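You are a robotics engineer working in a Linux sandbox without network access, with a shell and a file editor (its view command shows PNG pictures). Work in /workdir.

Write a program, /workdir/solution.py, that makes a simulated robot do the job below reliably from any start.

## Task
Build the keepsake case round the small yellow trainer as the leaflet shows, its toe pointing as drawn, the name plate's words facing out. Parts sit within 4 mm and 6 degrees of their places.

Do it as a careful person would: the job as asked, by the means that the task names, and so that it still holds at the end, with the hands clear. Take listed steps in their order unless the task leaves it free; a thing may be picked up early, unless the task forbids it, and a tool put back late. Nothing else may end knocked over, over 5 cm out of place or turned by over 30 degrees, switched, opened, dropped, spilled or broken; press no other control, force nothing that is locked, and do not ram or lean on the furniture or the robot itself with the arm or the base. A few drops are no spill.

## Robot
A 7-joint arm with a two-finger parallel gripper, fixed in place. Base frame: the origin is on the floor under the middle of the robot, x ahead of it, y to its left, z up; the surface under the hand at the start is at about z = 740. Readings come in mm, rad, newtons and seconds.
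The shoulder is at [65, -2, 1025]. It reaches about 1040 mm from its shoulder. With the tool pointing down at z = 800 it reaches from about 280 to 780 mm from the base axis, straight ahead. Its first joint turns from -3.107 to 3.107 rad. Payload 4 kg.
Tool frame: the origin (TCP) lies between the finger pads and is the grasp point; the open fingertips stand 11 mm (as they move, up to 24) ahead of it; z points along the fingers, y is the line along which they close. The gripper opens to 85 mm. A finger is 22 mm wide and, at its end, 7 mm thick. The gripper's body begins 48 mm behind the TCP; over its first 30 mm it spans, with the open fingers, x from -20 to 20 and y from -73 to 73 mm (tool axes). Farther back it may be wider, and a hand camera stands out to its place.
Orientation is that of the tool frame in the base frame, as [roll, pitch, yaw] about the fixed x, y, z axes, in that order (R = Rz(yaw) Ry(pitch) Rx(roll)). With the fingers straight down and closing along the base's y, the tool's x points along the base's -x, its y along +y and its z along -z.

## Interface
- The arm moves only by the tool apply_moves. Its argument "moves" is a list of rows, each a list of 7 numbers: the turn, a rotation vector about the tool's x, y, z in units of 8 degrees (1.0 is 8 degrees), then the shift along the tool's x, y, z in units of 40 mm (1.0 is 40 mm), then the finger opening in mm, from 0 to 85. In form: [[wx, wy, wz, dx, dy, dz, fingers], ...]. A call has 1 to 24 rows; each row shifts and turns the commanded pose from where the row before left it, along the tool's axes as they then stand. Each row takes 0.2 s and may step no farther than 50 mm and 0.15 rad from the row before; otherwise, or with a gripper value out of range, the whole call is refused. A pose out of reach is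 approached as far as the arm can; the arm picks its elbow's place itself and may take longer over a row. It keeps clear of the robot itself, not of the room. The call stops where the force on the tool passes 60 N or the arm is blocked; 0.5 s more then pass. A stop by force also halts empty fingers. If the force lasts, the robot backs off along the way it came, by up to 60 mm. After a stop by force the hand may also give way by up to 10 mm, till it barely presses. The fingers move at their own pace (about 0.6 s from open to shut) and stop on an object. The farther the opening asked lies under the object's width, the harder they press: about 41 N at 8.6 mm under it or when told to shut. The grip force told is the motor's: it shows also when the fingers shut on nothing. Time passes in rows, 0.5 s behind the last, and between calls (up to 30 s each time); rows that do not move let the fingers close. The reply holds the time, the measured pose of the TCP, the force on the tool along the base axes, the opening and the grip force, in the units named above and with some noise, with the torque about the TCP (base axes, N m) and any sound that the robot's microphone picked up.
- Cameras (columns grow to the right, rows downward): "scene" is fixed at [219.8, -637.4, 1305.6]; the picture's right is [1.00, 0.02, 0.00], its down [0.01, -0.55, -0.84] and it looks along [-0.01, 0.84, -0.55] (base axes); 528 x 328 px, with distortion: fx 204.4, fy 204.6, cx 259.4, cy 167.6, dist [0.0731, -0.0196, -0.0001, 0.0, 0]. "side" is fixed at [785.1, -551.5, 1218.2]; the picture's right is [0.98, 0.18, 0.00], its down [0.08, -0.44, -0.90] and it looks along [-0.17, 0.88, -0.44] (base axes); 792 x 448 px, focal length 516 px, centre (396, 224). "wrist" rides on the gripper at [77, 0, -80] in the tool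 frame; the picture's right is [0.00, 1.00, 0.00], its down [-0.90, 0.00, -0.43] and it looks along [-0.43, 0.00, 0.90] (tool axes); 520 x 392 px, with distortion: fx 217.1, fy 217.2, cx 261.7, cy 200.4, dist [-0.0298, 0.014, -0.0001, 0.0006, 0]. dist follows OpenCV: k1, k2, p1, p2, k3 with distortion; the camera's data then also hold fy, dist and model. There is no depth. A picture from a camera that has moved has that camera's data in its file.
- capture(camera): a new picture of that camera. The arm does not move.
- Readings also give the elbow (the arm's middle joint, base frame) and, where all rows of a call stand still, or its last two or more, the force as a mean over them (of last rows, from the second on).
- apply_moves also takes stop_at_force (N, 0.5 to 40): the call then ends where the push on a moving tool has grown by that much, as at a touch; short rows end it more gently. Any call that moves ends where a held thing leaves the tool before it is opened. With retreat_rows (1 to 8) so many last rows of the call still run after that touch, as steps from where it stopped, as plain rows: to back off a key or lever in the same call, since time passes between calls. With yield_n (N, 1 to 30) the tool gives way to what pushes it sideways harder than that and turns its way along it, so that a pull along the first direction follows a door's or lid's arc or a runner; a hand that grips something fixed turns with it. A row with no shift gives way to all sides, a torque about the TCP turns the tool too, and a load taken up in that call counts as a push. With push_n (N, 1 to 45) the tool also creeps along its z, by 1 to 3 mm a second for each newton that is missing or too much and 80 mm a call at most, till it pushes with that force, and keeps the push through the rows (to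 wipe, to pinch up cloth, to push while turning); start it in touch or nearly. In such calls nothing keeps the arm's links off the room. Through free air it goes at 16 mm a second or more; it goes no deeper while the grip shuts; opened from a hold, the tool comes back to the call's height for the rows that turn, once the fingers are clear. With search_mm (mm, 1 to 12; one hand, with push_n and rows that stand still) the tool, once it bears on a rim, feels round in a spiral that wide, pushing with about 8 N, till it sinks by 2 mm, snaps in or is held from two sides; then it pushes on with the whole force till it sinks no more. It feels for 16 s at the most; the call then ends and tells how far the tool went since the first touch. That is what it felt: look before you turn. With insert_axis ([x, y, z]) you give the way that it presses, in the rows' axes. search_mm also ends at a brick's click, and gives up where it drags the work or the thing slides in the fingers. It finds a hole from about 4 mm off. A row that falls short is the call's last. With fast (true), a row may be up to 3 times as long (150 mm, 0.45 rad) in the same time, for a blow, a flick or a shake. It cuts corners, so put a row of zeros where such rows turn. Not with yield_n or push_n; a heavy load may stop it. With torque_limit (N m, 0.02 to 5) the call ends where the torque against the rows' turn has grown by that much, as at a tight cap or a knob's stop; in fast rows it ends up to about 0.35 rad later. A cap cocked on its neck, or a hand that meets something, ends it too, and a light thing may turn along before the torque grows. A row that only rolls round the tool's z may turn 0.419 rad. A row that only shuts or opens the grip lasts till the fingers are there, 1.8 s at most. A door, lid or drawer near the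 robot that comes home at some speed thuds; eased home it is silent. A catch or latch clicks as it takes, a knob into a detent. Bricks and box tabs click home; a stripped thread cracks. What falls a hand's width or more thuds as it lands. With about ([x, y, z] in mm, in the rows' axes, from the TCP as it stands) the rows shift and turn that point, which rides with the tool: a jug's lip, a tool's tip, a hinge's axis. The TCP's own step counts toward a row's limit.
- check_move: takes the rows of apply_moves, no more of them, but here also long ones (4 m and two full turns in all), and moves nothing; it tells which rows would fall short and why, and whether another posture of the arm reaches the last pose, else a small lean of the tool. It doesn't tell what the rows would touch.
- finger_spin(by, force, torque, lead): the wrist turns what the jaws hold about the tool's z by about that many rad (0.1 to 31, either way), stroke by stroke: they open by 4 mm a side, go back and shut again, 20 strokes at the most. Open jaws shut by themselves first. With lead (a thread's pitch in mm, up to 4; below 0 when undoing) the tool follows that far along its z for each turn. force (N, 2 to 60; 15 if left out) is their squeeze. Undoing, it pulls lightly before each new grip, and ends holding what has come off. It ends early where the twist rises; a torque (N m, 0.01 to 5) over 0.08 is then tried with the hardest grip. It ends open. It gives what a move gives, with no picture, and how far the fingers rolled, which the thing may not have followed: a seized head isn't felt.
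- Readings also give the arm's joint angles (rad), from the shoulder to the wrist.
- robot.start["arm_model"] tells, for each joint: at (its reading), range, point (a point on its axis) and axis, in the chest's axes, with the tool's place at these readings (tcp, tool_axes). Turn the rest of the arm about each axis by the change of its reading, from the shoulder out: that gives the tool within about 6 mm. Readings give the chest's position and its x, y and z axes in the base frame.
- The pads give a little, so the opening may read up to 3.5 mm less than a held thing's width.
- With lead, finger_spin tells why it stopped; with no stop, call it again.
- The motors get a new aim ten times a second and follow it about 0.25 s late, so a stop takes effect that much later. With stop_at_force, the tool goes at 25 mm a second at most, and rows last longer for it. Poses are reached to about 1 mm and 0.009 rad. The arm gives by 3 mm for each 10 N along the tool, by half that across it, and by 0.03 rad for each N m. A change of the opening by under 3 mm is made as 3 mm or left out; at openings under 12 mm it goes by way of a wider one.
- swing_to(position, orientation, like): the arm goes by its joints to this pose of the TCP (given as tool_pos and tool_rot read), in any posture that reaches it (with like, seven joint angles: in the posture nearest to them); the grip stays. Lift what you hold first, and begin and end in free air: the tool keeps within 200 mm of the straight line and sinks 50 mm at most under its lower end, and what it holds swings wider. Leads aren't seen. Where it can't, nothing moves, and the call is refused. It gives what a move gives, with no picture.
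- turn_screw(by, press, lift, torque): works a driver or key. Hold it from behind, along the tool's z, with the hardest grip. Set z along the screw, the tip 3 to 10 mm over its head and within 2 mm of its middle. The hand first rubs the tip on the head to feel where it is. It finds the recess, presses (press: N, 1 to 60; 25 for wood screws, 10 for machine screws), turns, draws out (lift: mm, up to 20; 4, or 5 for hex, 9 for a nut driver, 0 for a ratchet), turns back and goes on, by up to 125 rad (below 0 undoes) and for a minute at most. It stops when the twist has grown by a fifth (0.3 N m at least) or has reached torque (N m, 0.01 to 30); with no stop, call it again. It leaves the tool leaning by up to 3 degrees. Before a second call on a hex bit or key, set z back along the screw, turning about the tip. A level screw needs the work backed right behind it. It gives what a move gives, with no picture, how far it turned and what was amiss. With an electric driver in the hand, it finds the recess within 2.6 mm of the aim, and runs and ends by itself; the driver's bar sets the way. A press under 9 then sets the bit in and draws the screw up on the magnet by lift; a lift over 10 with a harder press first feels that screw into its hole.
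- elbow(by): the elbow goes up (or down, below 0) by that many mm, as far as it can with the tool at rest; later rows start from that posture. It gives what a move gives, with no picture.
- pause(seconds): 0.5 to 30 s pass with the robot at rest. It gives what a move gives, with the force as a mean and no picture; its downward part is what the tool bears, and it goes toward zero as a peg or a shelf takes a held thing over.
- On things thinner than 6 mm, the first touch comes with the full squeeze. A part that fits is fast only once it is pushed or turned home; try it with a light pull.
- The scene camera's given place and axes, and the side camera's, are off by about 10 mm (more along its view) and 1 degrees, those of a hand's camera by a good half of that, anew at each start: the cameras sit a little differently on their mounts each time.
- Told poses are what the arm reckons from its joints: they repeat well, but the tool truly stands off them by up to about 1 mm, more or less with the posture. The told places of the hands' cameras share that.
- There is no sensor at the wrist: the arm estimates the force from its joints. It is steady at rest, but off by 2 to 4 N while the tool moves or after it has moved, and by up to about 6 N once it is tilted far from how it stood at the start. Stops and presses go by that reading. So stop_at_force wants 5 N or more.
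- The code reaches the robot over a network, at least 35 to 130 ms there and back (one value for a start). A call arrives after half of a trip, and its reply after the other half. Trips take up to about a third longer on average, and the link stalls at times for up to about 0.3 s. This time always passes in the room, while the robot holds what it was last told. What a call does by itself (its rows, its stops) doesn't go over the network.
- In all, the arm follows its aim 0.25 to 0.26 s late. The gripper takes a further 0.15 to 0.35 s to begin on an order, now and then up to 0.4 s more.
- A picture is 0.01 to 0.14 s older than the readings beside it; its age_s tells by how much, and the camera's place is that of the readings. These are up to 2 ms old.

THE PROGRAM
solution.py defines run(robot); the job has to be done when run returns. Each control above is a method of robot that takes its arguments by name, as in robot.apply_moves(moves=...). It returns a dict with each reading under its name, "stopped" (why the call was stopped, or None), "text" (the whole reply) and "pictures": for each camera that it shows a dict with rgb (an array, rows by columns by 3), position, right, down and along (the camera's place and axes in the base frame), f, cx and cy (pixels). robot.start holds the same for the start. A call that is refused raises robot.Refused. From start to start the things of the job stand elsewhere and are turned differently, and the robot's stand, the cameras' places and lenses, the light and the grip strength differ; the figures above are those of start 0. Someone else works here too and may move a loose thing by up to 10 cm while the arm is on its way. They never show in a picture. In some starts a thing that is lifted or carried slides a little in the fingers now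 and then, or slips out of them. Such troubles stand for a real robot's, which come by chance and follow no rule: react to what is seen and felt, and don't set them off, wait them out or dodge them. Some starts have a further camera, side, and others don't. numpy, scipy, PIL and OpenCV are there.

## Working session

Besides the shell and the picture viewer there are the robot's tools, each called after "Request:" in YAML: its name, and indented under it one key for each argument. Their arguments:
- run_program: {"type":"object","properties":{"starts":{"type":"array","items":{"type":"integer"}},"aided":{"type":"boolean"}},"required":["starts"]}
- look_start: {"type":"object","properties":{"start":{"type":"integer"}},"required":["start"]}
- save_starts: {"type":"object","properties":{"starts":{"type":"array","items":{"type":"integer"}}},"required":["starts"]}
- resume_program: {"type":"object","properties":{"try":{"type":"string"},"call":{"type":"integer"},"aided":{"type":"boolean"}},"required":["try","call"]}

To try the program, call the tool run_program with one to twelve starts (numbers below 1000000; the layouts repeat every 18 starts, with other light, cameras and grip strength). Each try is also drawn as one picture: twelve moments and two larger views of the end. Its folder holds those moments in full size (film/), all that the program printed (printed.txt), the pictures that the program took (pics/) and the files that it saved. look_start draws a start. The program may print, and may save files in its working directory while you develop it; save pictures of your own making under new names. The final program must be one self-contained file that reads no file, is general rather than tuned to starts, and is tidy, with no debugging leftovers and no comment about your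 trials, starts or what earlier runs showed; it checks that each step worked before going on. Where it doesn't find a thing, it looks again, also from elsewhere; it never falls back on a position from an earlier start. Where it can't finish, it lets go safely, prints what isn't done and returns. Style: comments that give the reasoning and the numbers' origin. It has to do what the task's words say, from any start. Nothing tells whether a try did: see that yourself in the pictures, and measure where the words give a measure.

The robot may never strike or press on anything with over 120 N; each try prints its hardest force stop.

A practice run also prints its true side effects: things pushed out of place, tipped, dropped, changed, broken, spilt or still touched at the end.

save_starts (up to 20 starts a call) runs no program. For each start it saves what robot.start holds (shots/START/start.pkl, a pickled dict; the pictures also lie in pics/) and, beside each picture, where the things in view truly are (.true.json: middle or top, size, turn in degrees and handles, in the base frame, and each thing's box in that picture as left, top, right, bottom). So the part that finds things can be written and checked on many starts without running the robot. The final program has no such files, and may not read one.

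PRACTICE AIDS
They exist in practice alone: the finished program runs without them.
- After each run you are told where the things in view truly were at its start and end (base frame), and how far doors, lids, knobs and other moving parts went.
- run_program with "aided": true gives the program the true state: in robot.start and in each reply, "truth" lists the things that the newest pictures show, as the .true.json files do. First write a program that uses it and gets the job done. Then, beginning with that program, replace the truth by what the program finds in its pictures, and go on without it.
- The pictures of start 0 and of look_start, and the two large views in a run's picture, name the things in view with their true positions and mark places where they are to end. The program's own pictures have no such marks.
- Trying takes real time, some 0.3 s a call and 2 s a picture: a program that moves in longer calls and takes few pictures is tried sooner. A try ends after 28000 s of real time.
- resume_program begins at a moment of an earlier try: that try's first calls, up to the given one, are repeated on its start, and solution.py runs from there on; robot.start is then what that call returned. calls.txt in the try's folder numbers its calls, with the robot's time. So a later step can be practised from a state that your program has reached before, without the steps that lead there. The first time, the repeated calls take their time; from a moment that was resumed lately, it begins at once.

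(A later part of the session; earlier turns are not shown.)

```bash
cd /workdir && cat src/f_things.py src/h_job.py
```

```text
# --------------------------------------------------------------------------- the kit

def path(*points):
    """The edges from point to point."""
    return np.array(list(zip(points, points[1:])), float)


def outline(x0, x1, y0, y1, z):
    return path((x0, y0, z), (x1, y0, z), (x1, y1, z), (x0, y1, z), (x0, y0, z))


def uprights(spots, z0, z1):
    return np.array([((x, y, z0), (x, y, z1)) for x, y in spots], float)


def box_edges(x0, x1, y0, y1, z0, z1):
    return np.concatenate([outline(x0, x1, y0, y1, z1), outline(x0, x1, y0, y1, z0),
                           uprights(itertools.product((x0, x1), (y0, y1)), z0, z1)])


class Shape:
    """What a thing looks like and what room it takes, in its own frame.

    `spread` is how far it usually stands from where it is expected (a step() about its foot),
    `enough` the share of its edges that shows it to be there, `marks` as for search(), `twins`
    the turns that leave it looking much the same, though it isn't.
    """

    def __init__(self, colours, edges, solids, spread, enough=0.55, marks=None, twins=(), paint=None):
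        self.colours, self.paint, self.glass = colours, paint, colours == 'glass'
        self.edges, self.solids, self.spread = np.concatenate(edges), solids, spread
        self.enough, self.marks, self.twins = enough, marks, twins
        self.foot, self.middle = shift(z=solids.heights[0]), shift(*solids.middle[0])

    def turned(self, pose, way):
        """A pose turned about the shape's middle."""
        return pose @ self.middle @ way @ inv(self.middle)


# All sizes were measured in wrist pictures of the kit. The case's frame has its origin in the
# middle of the felt on the base's top, the plate's slot towards -y. A part's is in its top.
TABLE, TRAY, FLOOR = 740.0, 749.0, 760.0   # heights of the table, both trays and the base's top
FELT, RIM, LID_TOP = (-98, 98, -40, 40), (-129.7, 129.7, -87.8, 66.5), (-128, 128, -65, 65)
POST_HEIGHT, PEG = 102.0, 13.0
FREE = 36.0   # stands in for the depth of a place that has no rim: any touch within half of it is home
NOT_OAK = 'table white pine felt yellow'

BASE = Shape(
    'oak', [outline(*FELT, 1.3), outline(-30.5, 30.5, -78.1, -74.4, 0), outline(*RIM, 0)]
    + [outline(x - 4.8, x + 4.8, y - 4.8, y + 4.8, 0) for x in (-113, 113) for y in (-50, 50)],
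    Boxes.of((*RIM, -20, 0)), (1.5, 1.5, 0.4, 0, 0, 0.5), twins=[180],
    marks=[('felt', ring(*FELT, 0, -6)), ('oak', ring(*FELT, 0, 6)),
           ('oak', ring(*RIM, 0, -6)), (NOT_OAK, ring(*RIM, -20, 8))])

# The felt, and as slight bumps the sockets and the slot: nothing should be stood on their edges.
BASE_MARKS = Boxes.of((*FELT, 0, 1.3), (-31, 31, -79, -74, 0, 0.3),
                      *[(x - 5, x + 5, y - 5, y + 5, 0, 0.3) for x in (-113, 113) for y in (-50, 50)])

# A post has grooves in its +x and +y faces, 3.8 mm wide with a mouth of 6.6 mm at the top.
GROOVES = np.concatenate([path((-3.3, 9, 0), (-3.3, 3, 0), (3.3, 3, 0), (3.3, 9, 0)),
                          path((9, -3.3, 0), (3, -3.3, 0), (3, 3.3, 0), (9, 3.3, 0)),
                          uprights([(-1.9, 9), (1.9, 9), (9, -1.9), (9, 1.9)], -POST_HEIGHT, -10)])
POST = Shape(
    'oak', [GROOVES, path((-3.3, 9, 0), (-9, 9, 0), (-9, -9, 0), (9, -9, 0), (9, -3.3, 0)),
     path((3.3, 9, 0), (9, 9, 0), (9, 3.3, 0)), box_edges(-9, 9, -9, 9, -POST_HEIGHT, 0)[4:],
     box_edges(-4.5, 4.5, -4.5, 4.5, -POST_HEIGHT - PEG, -POST_HEIGHT)[4:]],
    Boxes.of((-9, 9, -9, 9, -POST_HEIGHT, 0), (-4.5, 4.5, -4.5, 4.5, -POST_HEIGHT - PEG, -POST_HEIGHT)),
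    (1.5, 1.5, 0.3, 0, 0, 1.5))

# The back wall is a 4 mm board between two such posts, its felt and grooves towards -y.
WALL_ENDS = shift(x=-113) @ turn(z=-90), shift(x=113) @ turn(z=180)
WALL_BOARD = (-104, 104, -2, 2, -POST_HEIGHT, -2)
WALL = Shape(
    'oak felt', [box_edges(*WALL_BOARD)[:8:2]] + [carry(end, POST.edges) for end in WALL_ENDS],
    Boxes.of(WALL_BOARD) + POST.solids.at(WALL_ENDS[0]) + POST.solids.at(WALL_ENDS[1]),
    (1.5, 1.5, 0.3, 0, 0, 0.5), twins=[180],
    paint=lambda points, normals: 1 * ((normals[:, 1] < -1e-6) & (np.abs(points[:, 0]) < 104)))


def slab(colours, length, height, **more):
    """A 3 mm sheet on its edge; between the rails of its holder it leans by 2 degrees or so."""
    span = (-length / 2, length / 2, -1.5, 1.5, -height, 0)
    return Shape(colours, [box_edges(*span)], Boxes.of(span), (2, 0.4, 0.3, 1.5, 0, 0.3), **more)


SHORT_PANE, LONG_PANE = slab('glass', 90, 100, enough=0.45), slab('glass', 216, 100, enough=0.45)
PLATE = slab('yellow pine', 60, 30, enough=0.65, paint=lambda points, normals: 1 * (
    (normals[:, 1] < 0) & (np.abs(points[:, 0]) < 27) & (np.abs(points[:, 2] + 11.5) < 9)))

# The lid may lie with one side on the board, tilted by some 4 degrees.
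LID = Shape(
    'oak yellow', [outline(*LID_TOP, -20), outline(-29.5, 29.5, -6.5, 6.5, -0.7)],
    Boxes.of((*LID_TOP, -36, -20), (-30, 30, -7, 7, -20, 0)), (2, 2, 2, 2, 2, 1), enough=0.72,
    paint=lambda points, normals: 1 * (points[:, 2] > -19),
    marks=[('oak', ring(*LID_TOP, -20, -7)), ('oak', ring(*LID_TOP, -20, -35)),
           (NOT_OAK, ring(*LID_TOP, -20, 14))])

# The trainer's origin is under the middle of its sole, its toe towards +x. Its edges are the seams
# between yellow and white: the toe cap, the sole's sides, the eyelet strips and the heel patch.
TRAINER = Shape(
    'yellow', [path((41, 19, 33.5), (50, 11, 34), (56, 2, 34.5), (57.5, -4, 34.5), (56, -11, 34.5),
          (50, -18, 34), (41, -24, 33.5)),
     path((-54, 22, 20), (-30, 21, 19), (-10, 22, 16), (10, 25, 14), (28, 27, 13), (45, 23, 12)),
     path((-54, -22, 20), (-30, -19, 19), (-5, -21, 15.5), (15, -26, 14), (32, -29, 13), (46, -27.5, 12))]
    + [path((-22, 13 * side, 65), (-21, 20.5 * side, 64), (0, 19.5 * side, 53), (16, 18.5 * side, 44.5),
            (22, 16 * side, 41), (23, 8 * side, 41)) for side in (-1, 1)]
    + [path((-56.5, 22 * side, 22), (-56.5, 22 * side, 47)) for side in (-1, 1)],
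    Boxes.of((-80, -22, -19, 19, 0, 62), (-22, 10, -18, 18, 0, 44), (10, 70, -20, 15, 0, 30),
             (-84, -76, -8, 8, 0, 73)),
    (2, 2, 0.4, 0, 0, 1.5), enough=0.66, twins=[180],
    marks=[('yellow', [(x, y, 36) for x in (-40, -20, 0, 20) for y in (-23, 23)] + [(34, y, 36) for y in (-14, 0, 14)]),
           ('white', [(68, y, 26) for y in (-12, 0, 12)] + [(76, 0, 26)]),
           ('white pine', [(x, 0, 52) for x in (-10, 0, 10)]),
           ('pine table oak felt', ring(-84, 84, -32, 32, 26, 14, 4))])

# The rack holds the wall and the panes, the board the posts and the plate; the trainer stands on it.
RACK_TOP, BOARD_TOP = (-145, 145, -100, 100), (-135, 135, -150, 150)
RACK = Shape(
    'pine', [outline(*RACK_TOP, 0)],
    Boxes.of((*RACK_TOP, -9, 0), *[(x - 13, x + 13, 57, 83, 0, 16) for x in (-113, 113)],
             *[(x - half, x + half, y + 2 * side, y + 8 * side, 0, 18)
               for x, y, half in ((0, 0, 70), (-70, -70, 30), (70, -70, 30)) for side in (-1, 1)]),
    (2, 2, 0.3, 0, 0, 0.7),
    marks=[('pine white', ring(*RACK_TOP, 0, -7)), ('pine white', ring(*RACK_TOP, 0, -50)),
           ('table white oak', ring(*RACK_TOP, 0, 7))])
BOARD = Shape(
    'pine', [outline(*BOARD_TOP, 0)],
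    Boxes.of((*BOARD_TOP, -9, 0), *[(x - 13, x + 13, -88, -62, 0, 16) for x in (-105, -45)],
             *[(-95, -55, -128 + 2 * side, -128 + 8 * side, 0, 9) for side in (-1, 1)]),
    (2, 2, 0.3, 0, 0, 0.7),
    marks=[('pine oak', ring(*BOARD_TOP, 0, -7)), ('pine', ring(*BOARD_TOP, 0, -25)),
           ('table white oak', ring(*BOARD_TOP, 0, 7))])

# The leaflet's origin is the middle of its foot; it leans back (+y) by 25 degrees.
LEAFLET = Shape(
    'white oak yellow felt', [carry(turn(x=-25), path((-210, 0, 292), (-210, 0, 0), (210, 0, 0), (210, 0, 292)))],
    Boxes.of((-212, 212, -3, 6, 0, 295)).at(turn(x=-25)), (3, 3, 0, 0, 0, 1), enough=0.0,
    marks=[('white', [(x, 3, 6) for x in range(-200, 201, 25)]),
           ('table pine oak', [(x, -10, 6) for x in range(-200, 201, 25)]),
           ('white', [(x, 0.466 * z, z) for x in (-200, 200) for z in (30, 70)]),
           ('table pine oak', [(x, 0.466 * z, z) for x in (-224, 224) for z in (30, 70)])])


class Thing:
    """A thing and where it is: `local` is its pose on its `bearer`, which it moves with.

    A thing that stands by itself has no bearer; `level` is the height of its origin then.
    """

    def __init__(self, name, shape, level=None, marks=()):
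        self.name, self.shape, self.level, self.marks = name, shape, level, list(marks)
        self.bearer = self.local = None

    @property
    def pose(self):
        return self.local if self.bearer is None else self.bearer.pose @ self.local

    def put(self, pose, bearer=None):
        self.bearer, self.local = bearer, pose if bearer is None else inv(bearer.pose) @ pose


class Part(Thing):
    """A thing that goes into the case.

    `places` are the poses in the case that are equally right, `entry` is how deep it goes in.
    `holder` and `home` say where the kit keeps it, `sunk` how deep it stands in there.
    `grips` are for when it stands, `holds` as for odd_grips().
    """

    def __init__(self, name, shape, places, entry, grips, holds=(), holder=None, home=None, sunk=FREE, level=None):
        super().__init__(name, shape, level)
        self.places, self.entry, self.grips, self.holds = places, entry, grips, holds
        self.holder, self.home, self.sunk = holder, home, sunk
        self.grip = self.place = None   # as chosen by Job.plan()
        self.taken_from = None          # the pose and the bearer before it was last picked up
        self.as_gripped = None          # how it looked in the fingers before it was lifted
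        self.lost_at = None             # where it was last known to be, till it is seen again
        self.astray = False             # whether it may lie any way
        self.missed = False             # whether a last look has failed to show it


class Grip:
    """The tool's pose on a part, for a point of the part that is to lie `depth` behind the tips.

    `taking` and `leaving` are the open hand's poses from the grip outwards, for a part that has fallen.
    """

    def __init__(self, point, heading, lean, width, cost, slope=0.0, depth=11.0, play=22.0):
        self.width, self.cost = width, cost
        self.pose = (shift(*point) @ turn(y=slope) @ pointing_down(heading, lean)
                     @ shift(z=depth - fingertip(width)))
        self.opening = min(width + play, 78)
        self.taking = self.leaving = np.array([shift(z=back) @ self.pose for back in (0, 15, 30, 45)])
        self.wedged = 0.0   # how much wider the fingers stand until the part is lifted

    def holds(self, gap):
        """Whether the fingers are on the part; the pads may give by 3.5 mm, empty they read under 1."""
        return max(self.width - 3.5, 1.0) < gap < self.width + 2


def edge_grips(width, offsets):
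    """From above, 25 mm down a top edge. Upright and central is best: the part can't swing then."""
    return [Grip((x, 0, -25), heading, lean, width, abs(lean) / 10 + abs(x) / 15)
            for x in offsets for heading in (0, 180) for lean in range(-40, 21, 10)]


POST_GRIPS = [Grip((0, 0, -22), heading, lean, 18, abs(lean) / 10)
              for heading in (0, 90, 180, 270) for lean in range(-40, 21, 10)]
# The case leaves no room to take the trainer by its sides, so the heel's wall is pinched. That
# wall is 7 mm thick and slopes by 7 degrees; with the pads along it, the trainer hangs level.
TRAINER_GRIPS = [Grip((-76.5, 0, 55), heading, lean, 7, abs(lean) / 8, slope=7)
                 for heading in (90, 270) for lean in range(-30, 21, 10)]
# The slot is 25 mm from the long pane, too near for the fingers' links: the plate goes by its ends.
PLATE_GRIPS = [Grip((0, y, -5), heading, lean, 60, abs(lean) / 15 + abs(y) / 6)
               for y in (0, -4) for heading in (90, 270) for lean in range(-25, 26, 5)]
# The lid's handle is taken across or by its ends, whichever lets the tool lean out to reach it.
LID_GRIPS = [Grip((0, 0, -3 - 3 * (abs(lean) < 25)), heading, lean, width, abs(lean) / 15 + width / 60)
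             for heading, width in ((0, 14), (90, 60), (180, 14), (270, 60)) for lean in range(-50, 21, 10)]


@functools.cache
def odd_grips(part):
    """Grips from all sides on a fallen part, the cheaper the more of the pads is on it.

    Its holds are (point, heading, width, slope, how far the fingertips may go past the point crosswise).
    """
    pad = np.array(list(itertools.product(np.arange(-10.75, 11, 0.5), [0], np.arange(-19.75, 0, 0.5))))
    solids, grips = part.shape.solids, []
    for (point, heading, width, slope, beyond), lean in itertools.product(part.holds, range(-180, 180, 10)):
        along, across = np.abs(turn(z=lean)[:2, 0])
        depth = np.clip((beyond - 11 * along) / max(across, 1e-6), -40, 11)
        grip = Grip(point, heading, lean, width, abs(point[0]) / 40, slope, depth, play=12)
        area = min(solids.contain(carry(grip.pose, pad + (0, side * (width / 2 - 0.2), fingertip(width)))).sum()
                   for side in (-1, 1)) / 4
        if area > (10 if part.shape is PLATE else 80) and hand(grip.opening).at(grip.pose).gap(solids) > 1:
            grip.cost += 2 * np.log2(440 / area)
            grip.taking = grip.leaving = np.array([grip.pose @ shift(z=-back) for back in (0, 15, 30, 45)])
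            grips.append(grip)
    return grips + (scoops(part.shape) if part.shape.glass else [])


def scoops(pane):
    """Grips on a pane that lies too flat for the hand to line up with it.

    One fingertip is slid under an edge with the hand at a slant. The fingers then wedge the edge
    between them, and as it is lifted the pane swings into line.
    """
    grips, half = [], pane.solids.half[0]
    for edge, heading, under, slant, overlap in itertools.product(
            (0, 90, 180, 270), (0, 180), (-1, 1), (20, 35, 50), (12, 8, 5)):
        frame = pane.middle @ turn(y=edge)
        length, _, depth = np.abs(frame[:3, :3]).T @ half
        for along in np.linspace(11 - length, length - 11, 2 * int(length / 20) + 1):
            cost = 2 * np.log2(20 / overlap) + slant / 12 + (abs(along) + depth) / 30
            grip = Grip(carry(frame, (along, 0, depth)), heading, 0, 3, cost, edge, overlap, play=12)
            corner = grip.pose @ shift(0, 1.5 * under, fingertip(3) - overlap) @ turn(x=-slant * under)
            tool = corner @ shift(0, -under * grip.opening / 2, overlap - fingertip(grip.opening))
            grip.taking = np.array([shift(*frame[:3, 2] * back) @ tool for back in (0, 8, 16)])
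            grip.wedged = 9.0
            grips.append(grip)
    return grips


def face_holds(xs, zs):
    return [((x, 0, z), heading, 3, 0, 99) for x in xs for z in zs for heading in (0, 180)]


# The fingertips stop 2 mm short of what a post lies on, and just short of the wall's board. For
# the thin plate they go down till they touch.
POST_HOLDS = [((0, 0, z), heading, 18, 0, beyond)
< truncated lines 272-436 >
...rt.pose).min((1, 2)) - 4, 0, 100)
                     for part in self.parts if part.bearer is not self.base and part is not self.held)
        strain = maximum_filter(strain.reshape([len(ticks) for ticks in grid]), (3, 1, 3)).ravel()
        # Beyond 5 cm or 30 degrees the base would count as out of place: only as a last resort.
        way, yaw = np.hypot(moves[:, 0], moves[:, 1]), np.abs(moves[:, 2])
        effort = (way + yaw > 0) + way / 60 + yaw / 40 + 20 * ((way > 44) | (yaw > 26))
        solids = self.solids([self.base] + [part for part in self.parts if part.bearer is self.base])
        for move in moves[np.argsort(strain + effort)]:
            if not move.any() or min(BASE.solids.at(moved(move * share)).gap(solids) for share in (1, 0.5)) > 6:
                return moved(move)

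    # ---- taking

    def locate(self, part):
        """Measure a part where it stands, after making sure of what it stands in; returns the views."""
        for _ in range(0 if part.astray else 3):
            if part.holder and part.bearer is part.holder:
                part.put(part.holder.pose @ part.home, part.holder)
            point, yaw = part.shape.solids.at(part.pose).middle[0], yaw_of(part.pose)
            if part.bearer is None:
                views = self.look_round(point)
            else:
                views = [self.look_at(point, [yaw - 90, yaw + 90], -45 if part.shape is PLATE else 0)]
            if part.bearer is None or self.confirm(part.bearer, views):
                fit = self.settle(part, views, part.pose, 3)
                note('located', part, fit)
                if fit.good:
                    part.put(fit.pose, part.bearer)
                    if part.shape is PLATE and self.faces_back(part, views[0]):
                        part.put(part.pose @ turn(z=180), part.bearer)
                    part.lost_at = None
                    return views
                if part.lost_at is not None:
                    break
            if not self.find_again(part.bearer or part):
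                break
        return self.seek(part)

    def faces_back(self, plate, view):
        """Whether the words are on the plate's +y side: they stand on grey, its back is bare brass."""
        side = np.sign(carry(inv(plate.pose), view.eye(self.mount))[1])
        face = [[(x, 1.5 * side, z) for x in range(-20, 21, 2)] for z in range(-15, -6, 2)]
        yellow = np.median(sample(chroma(view), view.pixels(carry(plate.pose, face), self.mount))[..., 1])
        note('brass', side, round(float(yellow - self.cast[1]), 2), carry(inv(plate.pose), view.eye(self.mount)))
        return (yellow - self.cast[1] > 0.6) == (side < 0)

    def upright(self, part):
        """A part's pose once the pads have squared it: a leaning sheet stands up on its foot."""
        if part.shape is LID or part.astray:
            return part.pose
        foot = part.pose @ part.shape.foot
        return shift(*foot[:3, 3]) @ turn(z=yaw_of(foot)) @ inv(part.shape.foot)

    def pick(self, part, views):
        """Take a part by the chosen grip and lift it clear of what it stood in."""
        arm, grip = self.arm, part.grip
        above = part.shape.solids.at(part.pose).heights[1] + 15
        arm.fingers(grip.opening)
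        self.travel(self.off_and_up(part, grip, self.upright(part) @ grip.taking, above)[-1])
        if not part.astray:
            # A last look, from close by: it may have been moved while the arm was on its way.
            view = self.shoot()
            fit = self.fit(part, views + [view], hunt=0)
            near = self.fit(part, [view], fit.pose, hunt=0)
            note('before the grip', part, fit, near)
            if not (fit.good and near.support > 0.8 * part.shape.enough):
                part.astray, part.missed = part.missed, True
                raise Trouble(f'the {part.name} is no longer where it was seen')
            part.put(fit.pose, part.bearer)
        way = self.off_and_up(part, grip, self.upright(part) @ grip.taking, above)
        stopped = arm.line(*way[::-1], speed=40, stop_at_force=8)
        # Next to a fallen part, the fingertips may well touch what it lies on.
        if not stopped or np.linalg.norm(arm.pose[:3, 3] - way[0][:3, 3]) < 3:
            arm.fingers(max(0, grip.width - 15))
            arm.rest_a_moment()
        gap = arm.gap
        if not grip.holds(gap - np.clip(gap - grip.width, 0, grip.wedged)):
            self.let_go(part, grip.opening, grip.taking)
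            raise Trouble(f'the fingers stand {gap} mm apart at the {part.name}' + f' ({stopped})' * bool(stopped))
        if part.bearer is not self.base:
            part.taken_from = self.upright(part), part.bearer
        # The pads centre the part and square it; only in their plane does it stay as it stood.
        off = six_of(inv(arm.pose) @ way[0]) * (1, 0, 1, 0, 1, 0)
        low = part.shape.solids.at(part.pose).heights[0]
        part.put(arm.pose @ step(off) @ inv(grip.pose), arm)
        fit = self.in_hand(part, self.shoot())
        part.as_gripped = fit.change[:6] if fit.support > 0.6 else np.zeros(6)
        note('gripped', part, gap, off, fit)
        self.checked(arm.line(*self.column(arm.aim, part.shape.solids.at(part.local), low + self.LIFT), speed=30))

    # ---- placing

    def in_hand(self, part, view):
        """Fit a held part: it can slide and turn in the plane of the pads."""
        frame = view.tool @ shift(z=fingertip(part.grip.width) - 11)
        return Fit(part.shape.edges, part.shape.solids, view.tool @ part.local, Boxes(), [view], self.mount,
                   frame, (3, 0.3, 3, 0.3, 3, 0.3), hunt=4)

    def follow_slide(self, part):
        """Allow for a slide in the fingers. Set against the fit at the grip, the model's errors cancel."""
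        fit = self.in_hand(part, self.shoot())
        slide = (fit.change[:6] - part.as_gripped) * (1, 0, 1, 0, 1, 0)
        note('in hand', part, slide, fit)
        if fit.support > 0.6 and (np.abs(slide) > 1 + 2 * fit.doubt[:6]).any():
            note('SLID', part, slide)
            part.put(fit.frame @ step(slide) @ inv(fit.frame) @ part.pose, self.arm)

    def see_case(self, sides=(-90, 90)):
        """A view of the case from over its middle, in which it is measured or from which it is sought."""
        for _ in range(2):
            view = self.look_at(self.base.pose[:3, 3], yaw_of(self.base.pose) + np.array(sides))
            if self.confirm(self.base, [view]):
                return view
            self.find_again(self.base)
        raise Trouble('the case is not seen')

    def hover(self, part):
        """Bring a part over its place, and measure the case from there unless the lid hides it."""
        for _ in range(4):
            if not self.plan(part):
                raise Trouble(f'the {part.name} does not reach its place in this grip')
            self.travel(shift(z=part.entry + self.HOVER) @ self.base.pose @ part.place @ inv(part.local))
            view = self.shoot()
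            note('hover', part)
            self.checked(None)
            if part.shape is LID or self.confirm(self.base, [self.past_the_load(view)]):
                return
            self.find_again(self.base)
        raise Trouble('the case is not seen from over its place')

    def lower(self, goal, speed):
        """Move a held part till it is there or meets something; the reading is up to 4 N off."""
        self.arm.line(goal, speed=speed, stop_at_force=9)
        self.checked(None)

    def feel_down(self, part, place, entry, aside, clear):
        """Go `aside` of a place at the height `clear`, and down till the part rests; returns its height."""
        arm = self.arm
        goal = place @ shift(*aside) @ inv(part.local)

        def height():
            return part.pose[2, 3] - place[2, 3]

        if height() < clear:
            self.checked(arm.line(shift(z=goal[2, 3] + clear - arm.aim[2, 3]) @ arm.aim, speed=20))
        self.lower(shift(z=clear) @ goal, 15)
        arm.rest_a_moment()
        # The joints stop a little short of their aim, and stay so on the way down.
        goal = shift(*(arm.aim - arm.pose)[:2, 3] * 0.7) @ goal
        self.lower(shift(z=max(entry - 7, -3)) @ goal, 8)
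        if entry > 7 and (not arm.reading['stopped'] or height() < entry / 2):
            # 3 mm beyond its place the arm presses with about 5 N.
            self.lower(shift(z=-3) @ goal, 20 if entry > 20 else 8)
        note('felt', part, np.array(aside), height(), arm.force)
        return height()

    def seat(self, part, place, entry):
        """Put a held part `entry` deep into a place; where it lands on the rim, try a little aside."""
        home = min(entry / 2, 20)
        height = self.feel_down(part, place, entry, (0, 0), entry + self.HOVER - 5)
        if height < home:
            return
        # It is on the rim, or it is home and has slid down in the fingers: a touch well beside the
        # opening, where there is only rim, tells by how much.
        most = height if height < self.SLIDE else max(height - entry, 0)
        slide = self.feel_down(part, place, entry, (0, -6), entry + most + 4) - entry
        part.put(shift(z=-np.clip(slide, 0, self.SLIDE)) @ part.pose, self.arm)
        if not any(self.feel_down(part, place, entry, nudge, entry + 4) < home for nudge in self.NUDGES):
            raise Trouble(f'the {part.name} does not go in')

    def draw_case_near(self, wall):
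        """Slide the base by its wall, still in the hand, where some of its places are hard to reach."""
        move = self.handy_case() @ inv(self.base.pose)
        note('handy', six_of(inv(self.base.pose) @ move @ self.base.pose))
        if not np.allclose(move, np.eye(4)):
            self.arm.line(move @ self.arm.aim, speed=15, stop_at_force=20)
            case = wall.pose @ inv(wall.place)
            self.base.put(shift(*case[:2, 3], FLOOR) @ turn(z=yaw_of(case)))

    def let_go(self, part, opening, way):
        """Open the fingers and rise clear of a part."""
        self.arm.fingers(opening)
        clear = part.shape.solids.at(part.pose).heights[1] + 25
        self.checked(self.arm.line(*self.off_and_up(part, part.grip, self.arm.aim @ inv(way[0]) @ way, clear), speed=50))

    def release(self, part, pose, bearer):
        """Let go of a part that rests at `pose`."""
        part.put(pose, bearer)
        self.let_go(part, part.grip.width + 12, part.grip.leaving)

    def verify(self, part):
        """See that a part sits in its place, with a millimetre and two degrees to spare."""
        views = [self.see_case()]
        # A pane barely shows there; but it was felt to go down its whole height between the posts.
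        if part.shape.glass:
            return
        for last in (False, True):
            fit = self.fit(part, views)
            off = six_of(inv(part.pose) @ fit.pose)
            note('placed', part, fit, off)
            if fit.good and np.linalg.norm(off[:3]) < 3 and np.linalg.norm(off[3:]) < 4:
                return
            if not last:
                views.append(self.see_case((0, 180)))
        if fit.good:
            part.put(fit.pose, self.base)
        raise Trouble(f'the {part.name} is not seen in its place')

    def set_down(self, part, pose, entry):
        """Set a held part down outside the case."""
        self.travel(shift(z=entry + self.SLIDE) @ pose @ inv(part.local))
        self.seat(part, pose, entry)
        self.release(part, pose, None if part.astray else part.holder)
        # A pane is the same both ways up, so one that stands in the rack is as the kit had it.
        if part.shape.glass and abs(pose[2, 2]) > 0.5:
            part.put(pose, part.holder)
            part.astray = False

    def put_back(self):
        self.set_down(self.held, *self.plan_rest(self.held))

    def take(self, part):
        """Get a part into the hand by a grip that will do for its place."""
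        for _ in range(4):
            if part.shape is LID and part.taken_from:   # in the hand, it will hide the case
                self.see_case()
            views = self.locate(part)
            if tilt_of(part.pose) < 40 and self.plan(part):
                return self.pick(part, views)
            if not part.astray or not part.holds:
                break
            rest = self.plan_rest(part)
            self.pick(part, views)
            self.set_down(part, *rest)
        raise Trouble(f'no grip on the {part.name} will do for its place')

    def build_in(self, part, attempts=7):
        """One step of the leaflet; after a trouble it goes on from whatever state things are in."""
        second_go = False
        for _ in range(attempts):
            try:
                # What has failed twice in one grip gets a new one.
                if self.held and (second_go or part.grip not in part.grips):
                    self.put_back()
                second_go = self.held is part
                if not second_go:
                    self.take(part)
                self.hover(part)
                # The camera sees a held pane edge-on, and the trainer squashed.
                if second_go and not part.shape.glass and part.shape is not TRAINER:
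                    self.follow_slide(part)
                self.seat(part, self.base.pose @ part.place, part.entry)
                if part.shape is WALL:
                    self.draw_case_near(part)
                part.astray = False
                self.release(part, self.base.pose @ part.place, self.base)
                return self.verify(part)
            except Trouble as trouble:
                print(f'Trouble with the {part.name}: {trouble}.')
        raise Stuck(f'the {part.name} could not be put in')

    def disturbed(self):
        """The parts that have to be put in again after a fall: only the trainer stands loose in the case."""
        trainer = next(part for part in self.parts if part.shape is TRAINER)
        shaken, self.shaken = self.shaken, False
        try:
            if shaken and trainer.bearer is self.base and self.parts[-1].bearer is not self.base:
                self.verify(trainer)
        except Trouble as trouble:
            print(f'After the fall, {trouble}.')
            return [trainer]
        return []

    def stand_clear(self):
        """Leave nothing in the hand, and the hand above everything."""
        try:
            if self.held:
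                self.put_back()
            self.arm.line(*self.column(self.arm.aim, self.load(), self.safe + 10)[1:])
        except Stuck as trouble:
            print(f'While clearing up: {trouble}.')


def run(robot):
    job = Job(robot)
    to_do = list(job.parts)
    try:
        job.survey()
        while to_do:
            job.build_in(to_do[0])
            to_do[:1] = job.disturbed()
        print('The case is built.')
    except Stuck as trouble:
        print(f'Stopped: {trouble}. Not in place: {", ".join(part.name for part in to_do)}.')
    job.stand_clear()
```

```bash
cd /workdir && sed -n 268,312p src/f_things.py; sed -n 1,130p src/h_job.py
```

```text
# The fingertips stop 2 mm short of what a post lies on, and just short of the wall's board. For
# the thin plate they go down till they touch.
POST_HOLDS = [((0, 0, z), heading, 18, 0, beyond)
              for z in (-22, -50, -80) for heading in (0, 90, 180, 270) for beyond in (99, 7, 3)]
WALL_HOLDS = ([((x, 0, z), heading, 4, 0, 99) for x in (-50, 0, 50) for z in (-22, -82) for heading in (0, 180)]
              + [((x, 0, z), heading, 18, 0, -2.5 if heading % 180 else 99)
                 for x in (-113, 113) for z in (-22, -55) for heading in (0, 90, 180, 270)])
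PLATE_HOLDS = (face_holds((-24, 0, 24), (-3, -15, -27))
               + [((0, 0, z), heading, 60, 0, beyond) for z in (-10, -15, -20) for heading in (90, 270) for beyond in (99, 2.3)]
               + [((x, 0, -15), heading, 30, 90, 1.8) for x in (-15, 0, 15) for heading in (90, 270)])


def kit():
    """The base, the trays and the leaflet; and the parts in the leaflet's order."""
    base, leaflet = Thing('base', BASE, FLOOR), Thing('leaflet', LEAFLET, TABLE)
    # What stands on a tray at the start tells which way round it is.
    rack = Thing('rack', RACK, TRAY, [('oak felt', [(x, 70, 70) for x in range(-113, 114, 28)])])
    board = Thing('board', BOARD, TRAY, [('oak', [(x, -75, z) for x in (-105, -45) for z in (50, 90)])])

    def either_way(pose):
        return [pose, pose @ turn(z=180)]

    def pane(name, shape, place, home):
        holds = face_holds(np.linspace(-1, 1, 5) * (shape.solids.half[0, 0] - 12), (-12, -50, -88))
        return Part(name, shape, either_way(place), POST_HEIGHT, edge_grips(3, (0, -15, 15)), holds, rack, home, 18)

    def post(name, place, x):
        return Part(name, POST, [place], PEG, POST_GRIPS, POST_HOLDS, board, shift(x, -75, 118), 16)

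    parts = [
        Part('back wall', WALL, [shift(0, 50, POST_HEIGHT)], PEG, edge_grips(4, (0, -15, 15)),
             WALL_HOLDS, rack, shift(0, 70, 118), 16),
        post('left post', shift(-113, -50, POST_HEIGHT), -105),
        post('right post', shift(113, -50, POST_HEIGHT) @ turn(z=90), -45),
        Part('trainer', TRAINER, [shift(0.7, 0.7, 1)], FREE, TRAINER_GRIPS, level=TRAY),
        pane('left pane', SHORT_PANE, shift(-113, 0, 100) @ turn(z=90), shift(-70, -70, 100)),
        pane('right pane', SHORT_PANE, shift(113, 0, 100) @ turn(z=90), shift(70, -70, 100)),
        pane('long pane', LONG_PANE, shift(0, -50, 100), shift(0, 0, 100)),
        Part('name plate', PLATE, [shift(0, -76.25, 22)], 8, PLATE_GRIPS,
             PLATE_HOLDS, board, shift(-75, -128, 30), 9),
        Part('lid', LID, either_way(shift(z=128)), 5, LID_GRIPS, level=TRAY + 36)]
    return [base, rack, board, leaflet], parts

# --------------------------------------------------------------------------- the job

class Job(Bench):
    """Takes each part from where it stands to its place in the case."""

    LIFT = 28.0    # out of a holder, whose rails are 18 mm high, with room to spare
    HOVER = 18.0   # over the point where a part begins to go in; it may have slid down in the fingers
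    SLIDE = 40.0   # the fingers reach 36 mm down a part; beyond that it is out of them
    # A hole draws a part in from about 1.3 mm off, so these offsets cover nearly 4 mm all round.
    NUDGES = [(0, 0)] + [turn(z=360 * k / count)[:2, 0] * radius
                         for radius, count in ((1.3, 6), (2.6, 10)) for k in range(count)]

    # ---- choosing a grip

    def off_and_up(self, part, grip, way, height):
        """The open hand's poses from a grip up to `height`: straight up, or by `way` if the part has fallen."""
        *way, last = way if part.astray else way[:1]
        return way + self.column(last, hand(grip.opening), height)

    def strain(self, part, poses, ways, rise):
        """How awkward each of the grips' ways (last axis) is for the arm with a part at each of `poses`."""
        return np.max([self.arm.strain(poses[..., None, :, :] @ [way[end] for way in ways], rise)
                       for end in ((0, -1) if part.astray else (0,))], axis=0)

    def costs(self, part, grips, goals, entry, start=None):
        """What it costs to bring a part to each goal by each grip (last axis), taking it at `start`."""
        return ([grip.cost for grip in grips] + self.strain(part, goals, [grip.leaving for grip in grips], entry + self.HOVER)
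                + (0 if start is None else self.strain(part, start, [grip.taking for grip in grips], self.LIFT)))

    def choose(self, part, grips, goals, entry, dislike=0.0):
        """Set the cheapest grip that leaves room round the hand at both ends; returns its goal's index."""
        solids, safe = self.solids([part]) + self.TOP, self.safe
        # Round a fallen part, the fingertips have to come close to what it lies on.
        tight, tips = (0.5, shift(z=-3)) if part.astray else (1.5, np.eye(4))

        def room(boxes, poses, least=15.0):
            for pose in poses:
                least = least and min(least, boxes.at(pose).gap(solids, 15))
                least *= least > tight
            return least

        rooms = {part.grip: 15.0} if part is self.held else {
            grip: room(hand(grip.opening), self.off_and_up(part, grip, self.upright(part) @ grip.taking, safe))
            for grip in grips if self.arm.strain(part.pose @ grip.taking[0], self.LIFT) < np.inf}
        grips, best, choice = [grip for grip in rooms if rooms[grip]], np.inf, None
        if not grips:
            return None
        costs = (self.costs(part, grips, goals, entry, None if part is self.held else part.pose).T + dislike).T
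        least = costs + [12 / max(rooms[grip], 2) for grip in grips]
        for goal, k in zip(*np.unravel_index(np.argsort(least, axis=None), least.shape)):
            if least[goal, k] >= best:
                break
            grip = grips[k]
            boxes = hand(grip.opening) + fingers(grip.width).at(tips)
            gap = room(boxes, self.column(goals[goal] @ grip.pose, boxes, safe), rooms[grip])
            gap = gap and room(hand(grip.opening), self.off_and_up(part, grip, goals[goal] @ grip.leaving, safe), gap)
            if gap and costs[goal, k] + 12 / max(gap, 2) < best:
                best, choice, part.grip = costs[goal, k] + 12 / max(gap, 2), goal, grip
        note('plan', part, round(float(best), 1), len(grips), len(goals), part.grip and six_of(part.grip.pose))
        return choice

    def plan(self, part):
        """Choose a grip and a place in the case."""
        choice = self.choose(part, part.grips, self.base.pose @ part.places, part.entry)
        part.place = None if choice is None else part.places[choice]
        return choice is not None

    def rests(self, part):
        """Where a fallen part can be set down: groups of (poses, how deep it goes in), the upright first.

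        A post or the wall stands on its pegs on level ground, a sheet in its holder or its place. A
        sheet can also stand on its end in the holder, and all but a pane can be picked up lying.
        """
        shape, home = part.shape, part.holder.pose @ part.home
        frames, solids = [thing.pose for thing in (self.base, self.rack, self.board)], self.solids([part])

        def level(way, marks=Boxes()):
            return Ground(solids + marks, self.base.pose[:3, 3]).level_spots(shape, way, frames), FREE

        def held_in(*angles):
            poses = [shape.turned(home, turn(y=angle) @ turn(z=yaw)) for angle in angles for yaw in (0, 180)]
            return shift(z=TRAY - shape.solids.at(poses[0]).heights[0]) @ poses, part.sunk

        if shape in (POST, WALL):
            ways = [turn(x=90), turn(x=-90)] + [turn(y=90), turn(y=-90)] * (shape is POST)
            return [level(np.eye(4), BASE_MARKS.at(self.base.pose))] + [level(way) for way in ways]
        return ([held_in(0, 180 * shape.glass), (self.base.pose @ part.places, part.entry)]
                + [held_in(90), held_in(-90)] * (shape is not LONG_PANE)
                + [level(turn(x=angle)) for angle in (90, -90) if shape is PLATE])

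    def plan_rest(self, part):
        """Choose a grip and where to set a part down for a new one; returns that pose and its depth."""
        groups = self.rests(part) if part.astray and part.holder else [(part.taken_from[0][None], part.sunk)]
        upright, dislikes = groups[0][0], []
        for poses, _ in groups:
            dislike = np.abs(np.linalg.norm(poses[:, :2, 3], axis=1) - 570) / 80 + 3 * len(dislikes[:1])
            if len(poses) and len(upright) and abs(poses[0, 2, 2]) < 0.5:
                # The arm can't always turn it upright at once; then the grip after this one has to.
                ground = part.shape.solids.at(poses[0]).heights[0]
                grips = [grip for grip in odd_grips(part) if hand(grip.opening).at(poses[0] @ grip.taking[0]).heights[0] > ground]
                finish = self.costs(part, grips, upright[::1 + len(upright) // 200], FREE).min(0)
                dislike += 10 + (finish + self.strain(part, poses, [grip.taking for grip in grips], self.LIFT)).min(1)
                dislike += 30 * (np.abs(poses - part.pose)[:, :3] < (0.5, 0.5, 0.5, 40)).all((1, 2))
            dislikes.append(dislike)
        poses = np.concatenate([poses for poses, _ in groups])
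        entries = [entry for poses, entry in groups for _ in poses]
        choice = self.choose(part, odd_grips(part), poses, min(entries), np.concatenate(dislikes))
        if choice is None:
            raise Stuck(f'no grip on the {part.name} is both within reach and clear')
        note('rest', part, six_of(poses[choice]), poses[choice][2, :3])
        return poses[choice], entries[choice]

    def handy_case(self):
        """Where the base should stand for all its places to be well within reach."""
        case = self.base.pose
        outward = turn(z=self.arm.bearing(case[:3, 3]))[:3, :3]
        grid = np.arange(-120, 61, 6), np.arange(-30, 31, 15), np.arange(-32, 33, 4)
        moves = np.array(list(itertools.product(*grid)))

        def moved(move):
            return shift(*outward @ (*move[:2], 0)) @ case @ turn(z=move[2])

        cases = np.array([moved(move) for move in moves])
        # A cost of 4 is still easy. A slide may end a step of the grid short, so those count too.
        strain = sum(np.clip(self.costs(part, part.grips, cases[:, None] @ part.places, part.entry, part.pose).min((1, 2)) - 4, 0, 100)
                     for part in self.parts if part.bearer is not self.base and part is not self.held)
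        strain = maximum_filter(strain.reshape([len(ticks) for ticks in grid]), (3, 1, 3)).ravel()
        # Beyond 5 cm or 30 degrees the base would count as out of place: only as a last resort.
        way, yaw = np.hypot(moves[:, 0], moves[:, 1]), np.abs(moves[:, 2])
```

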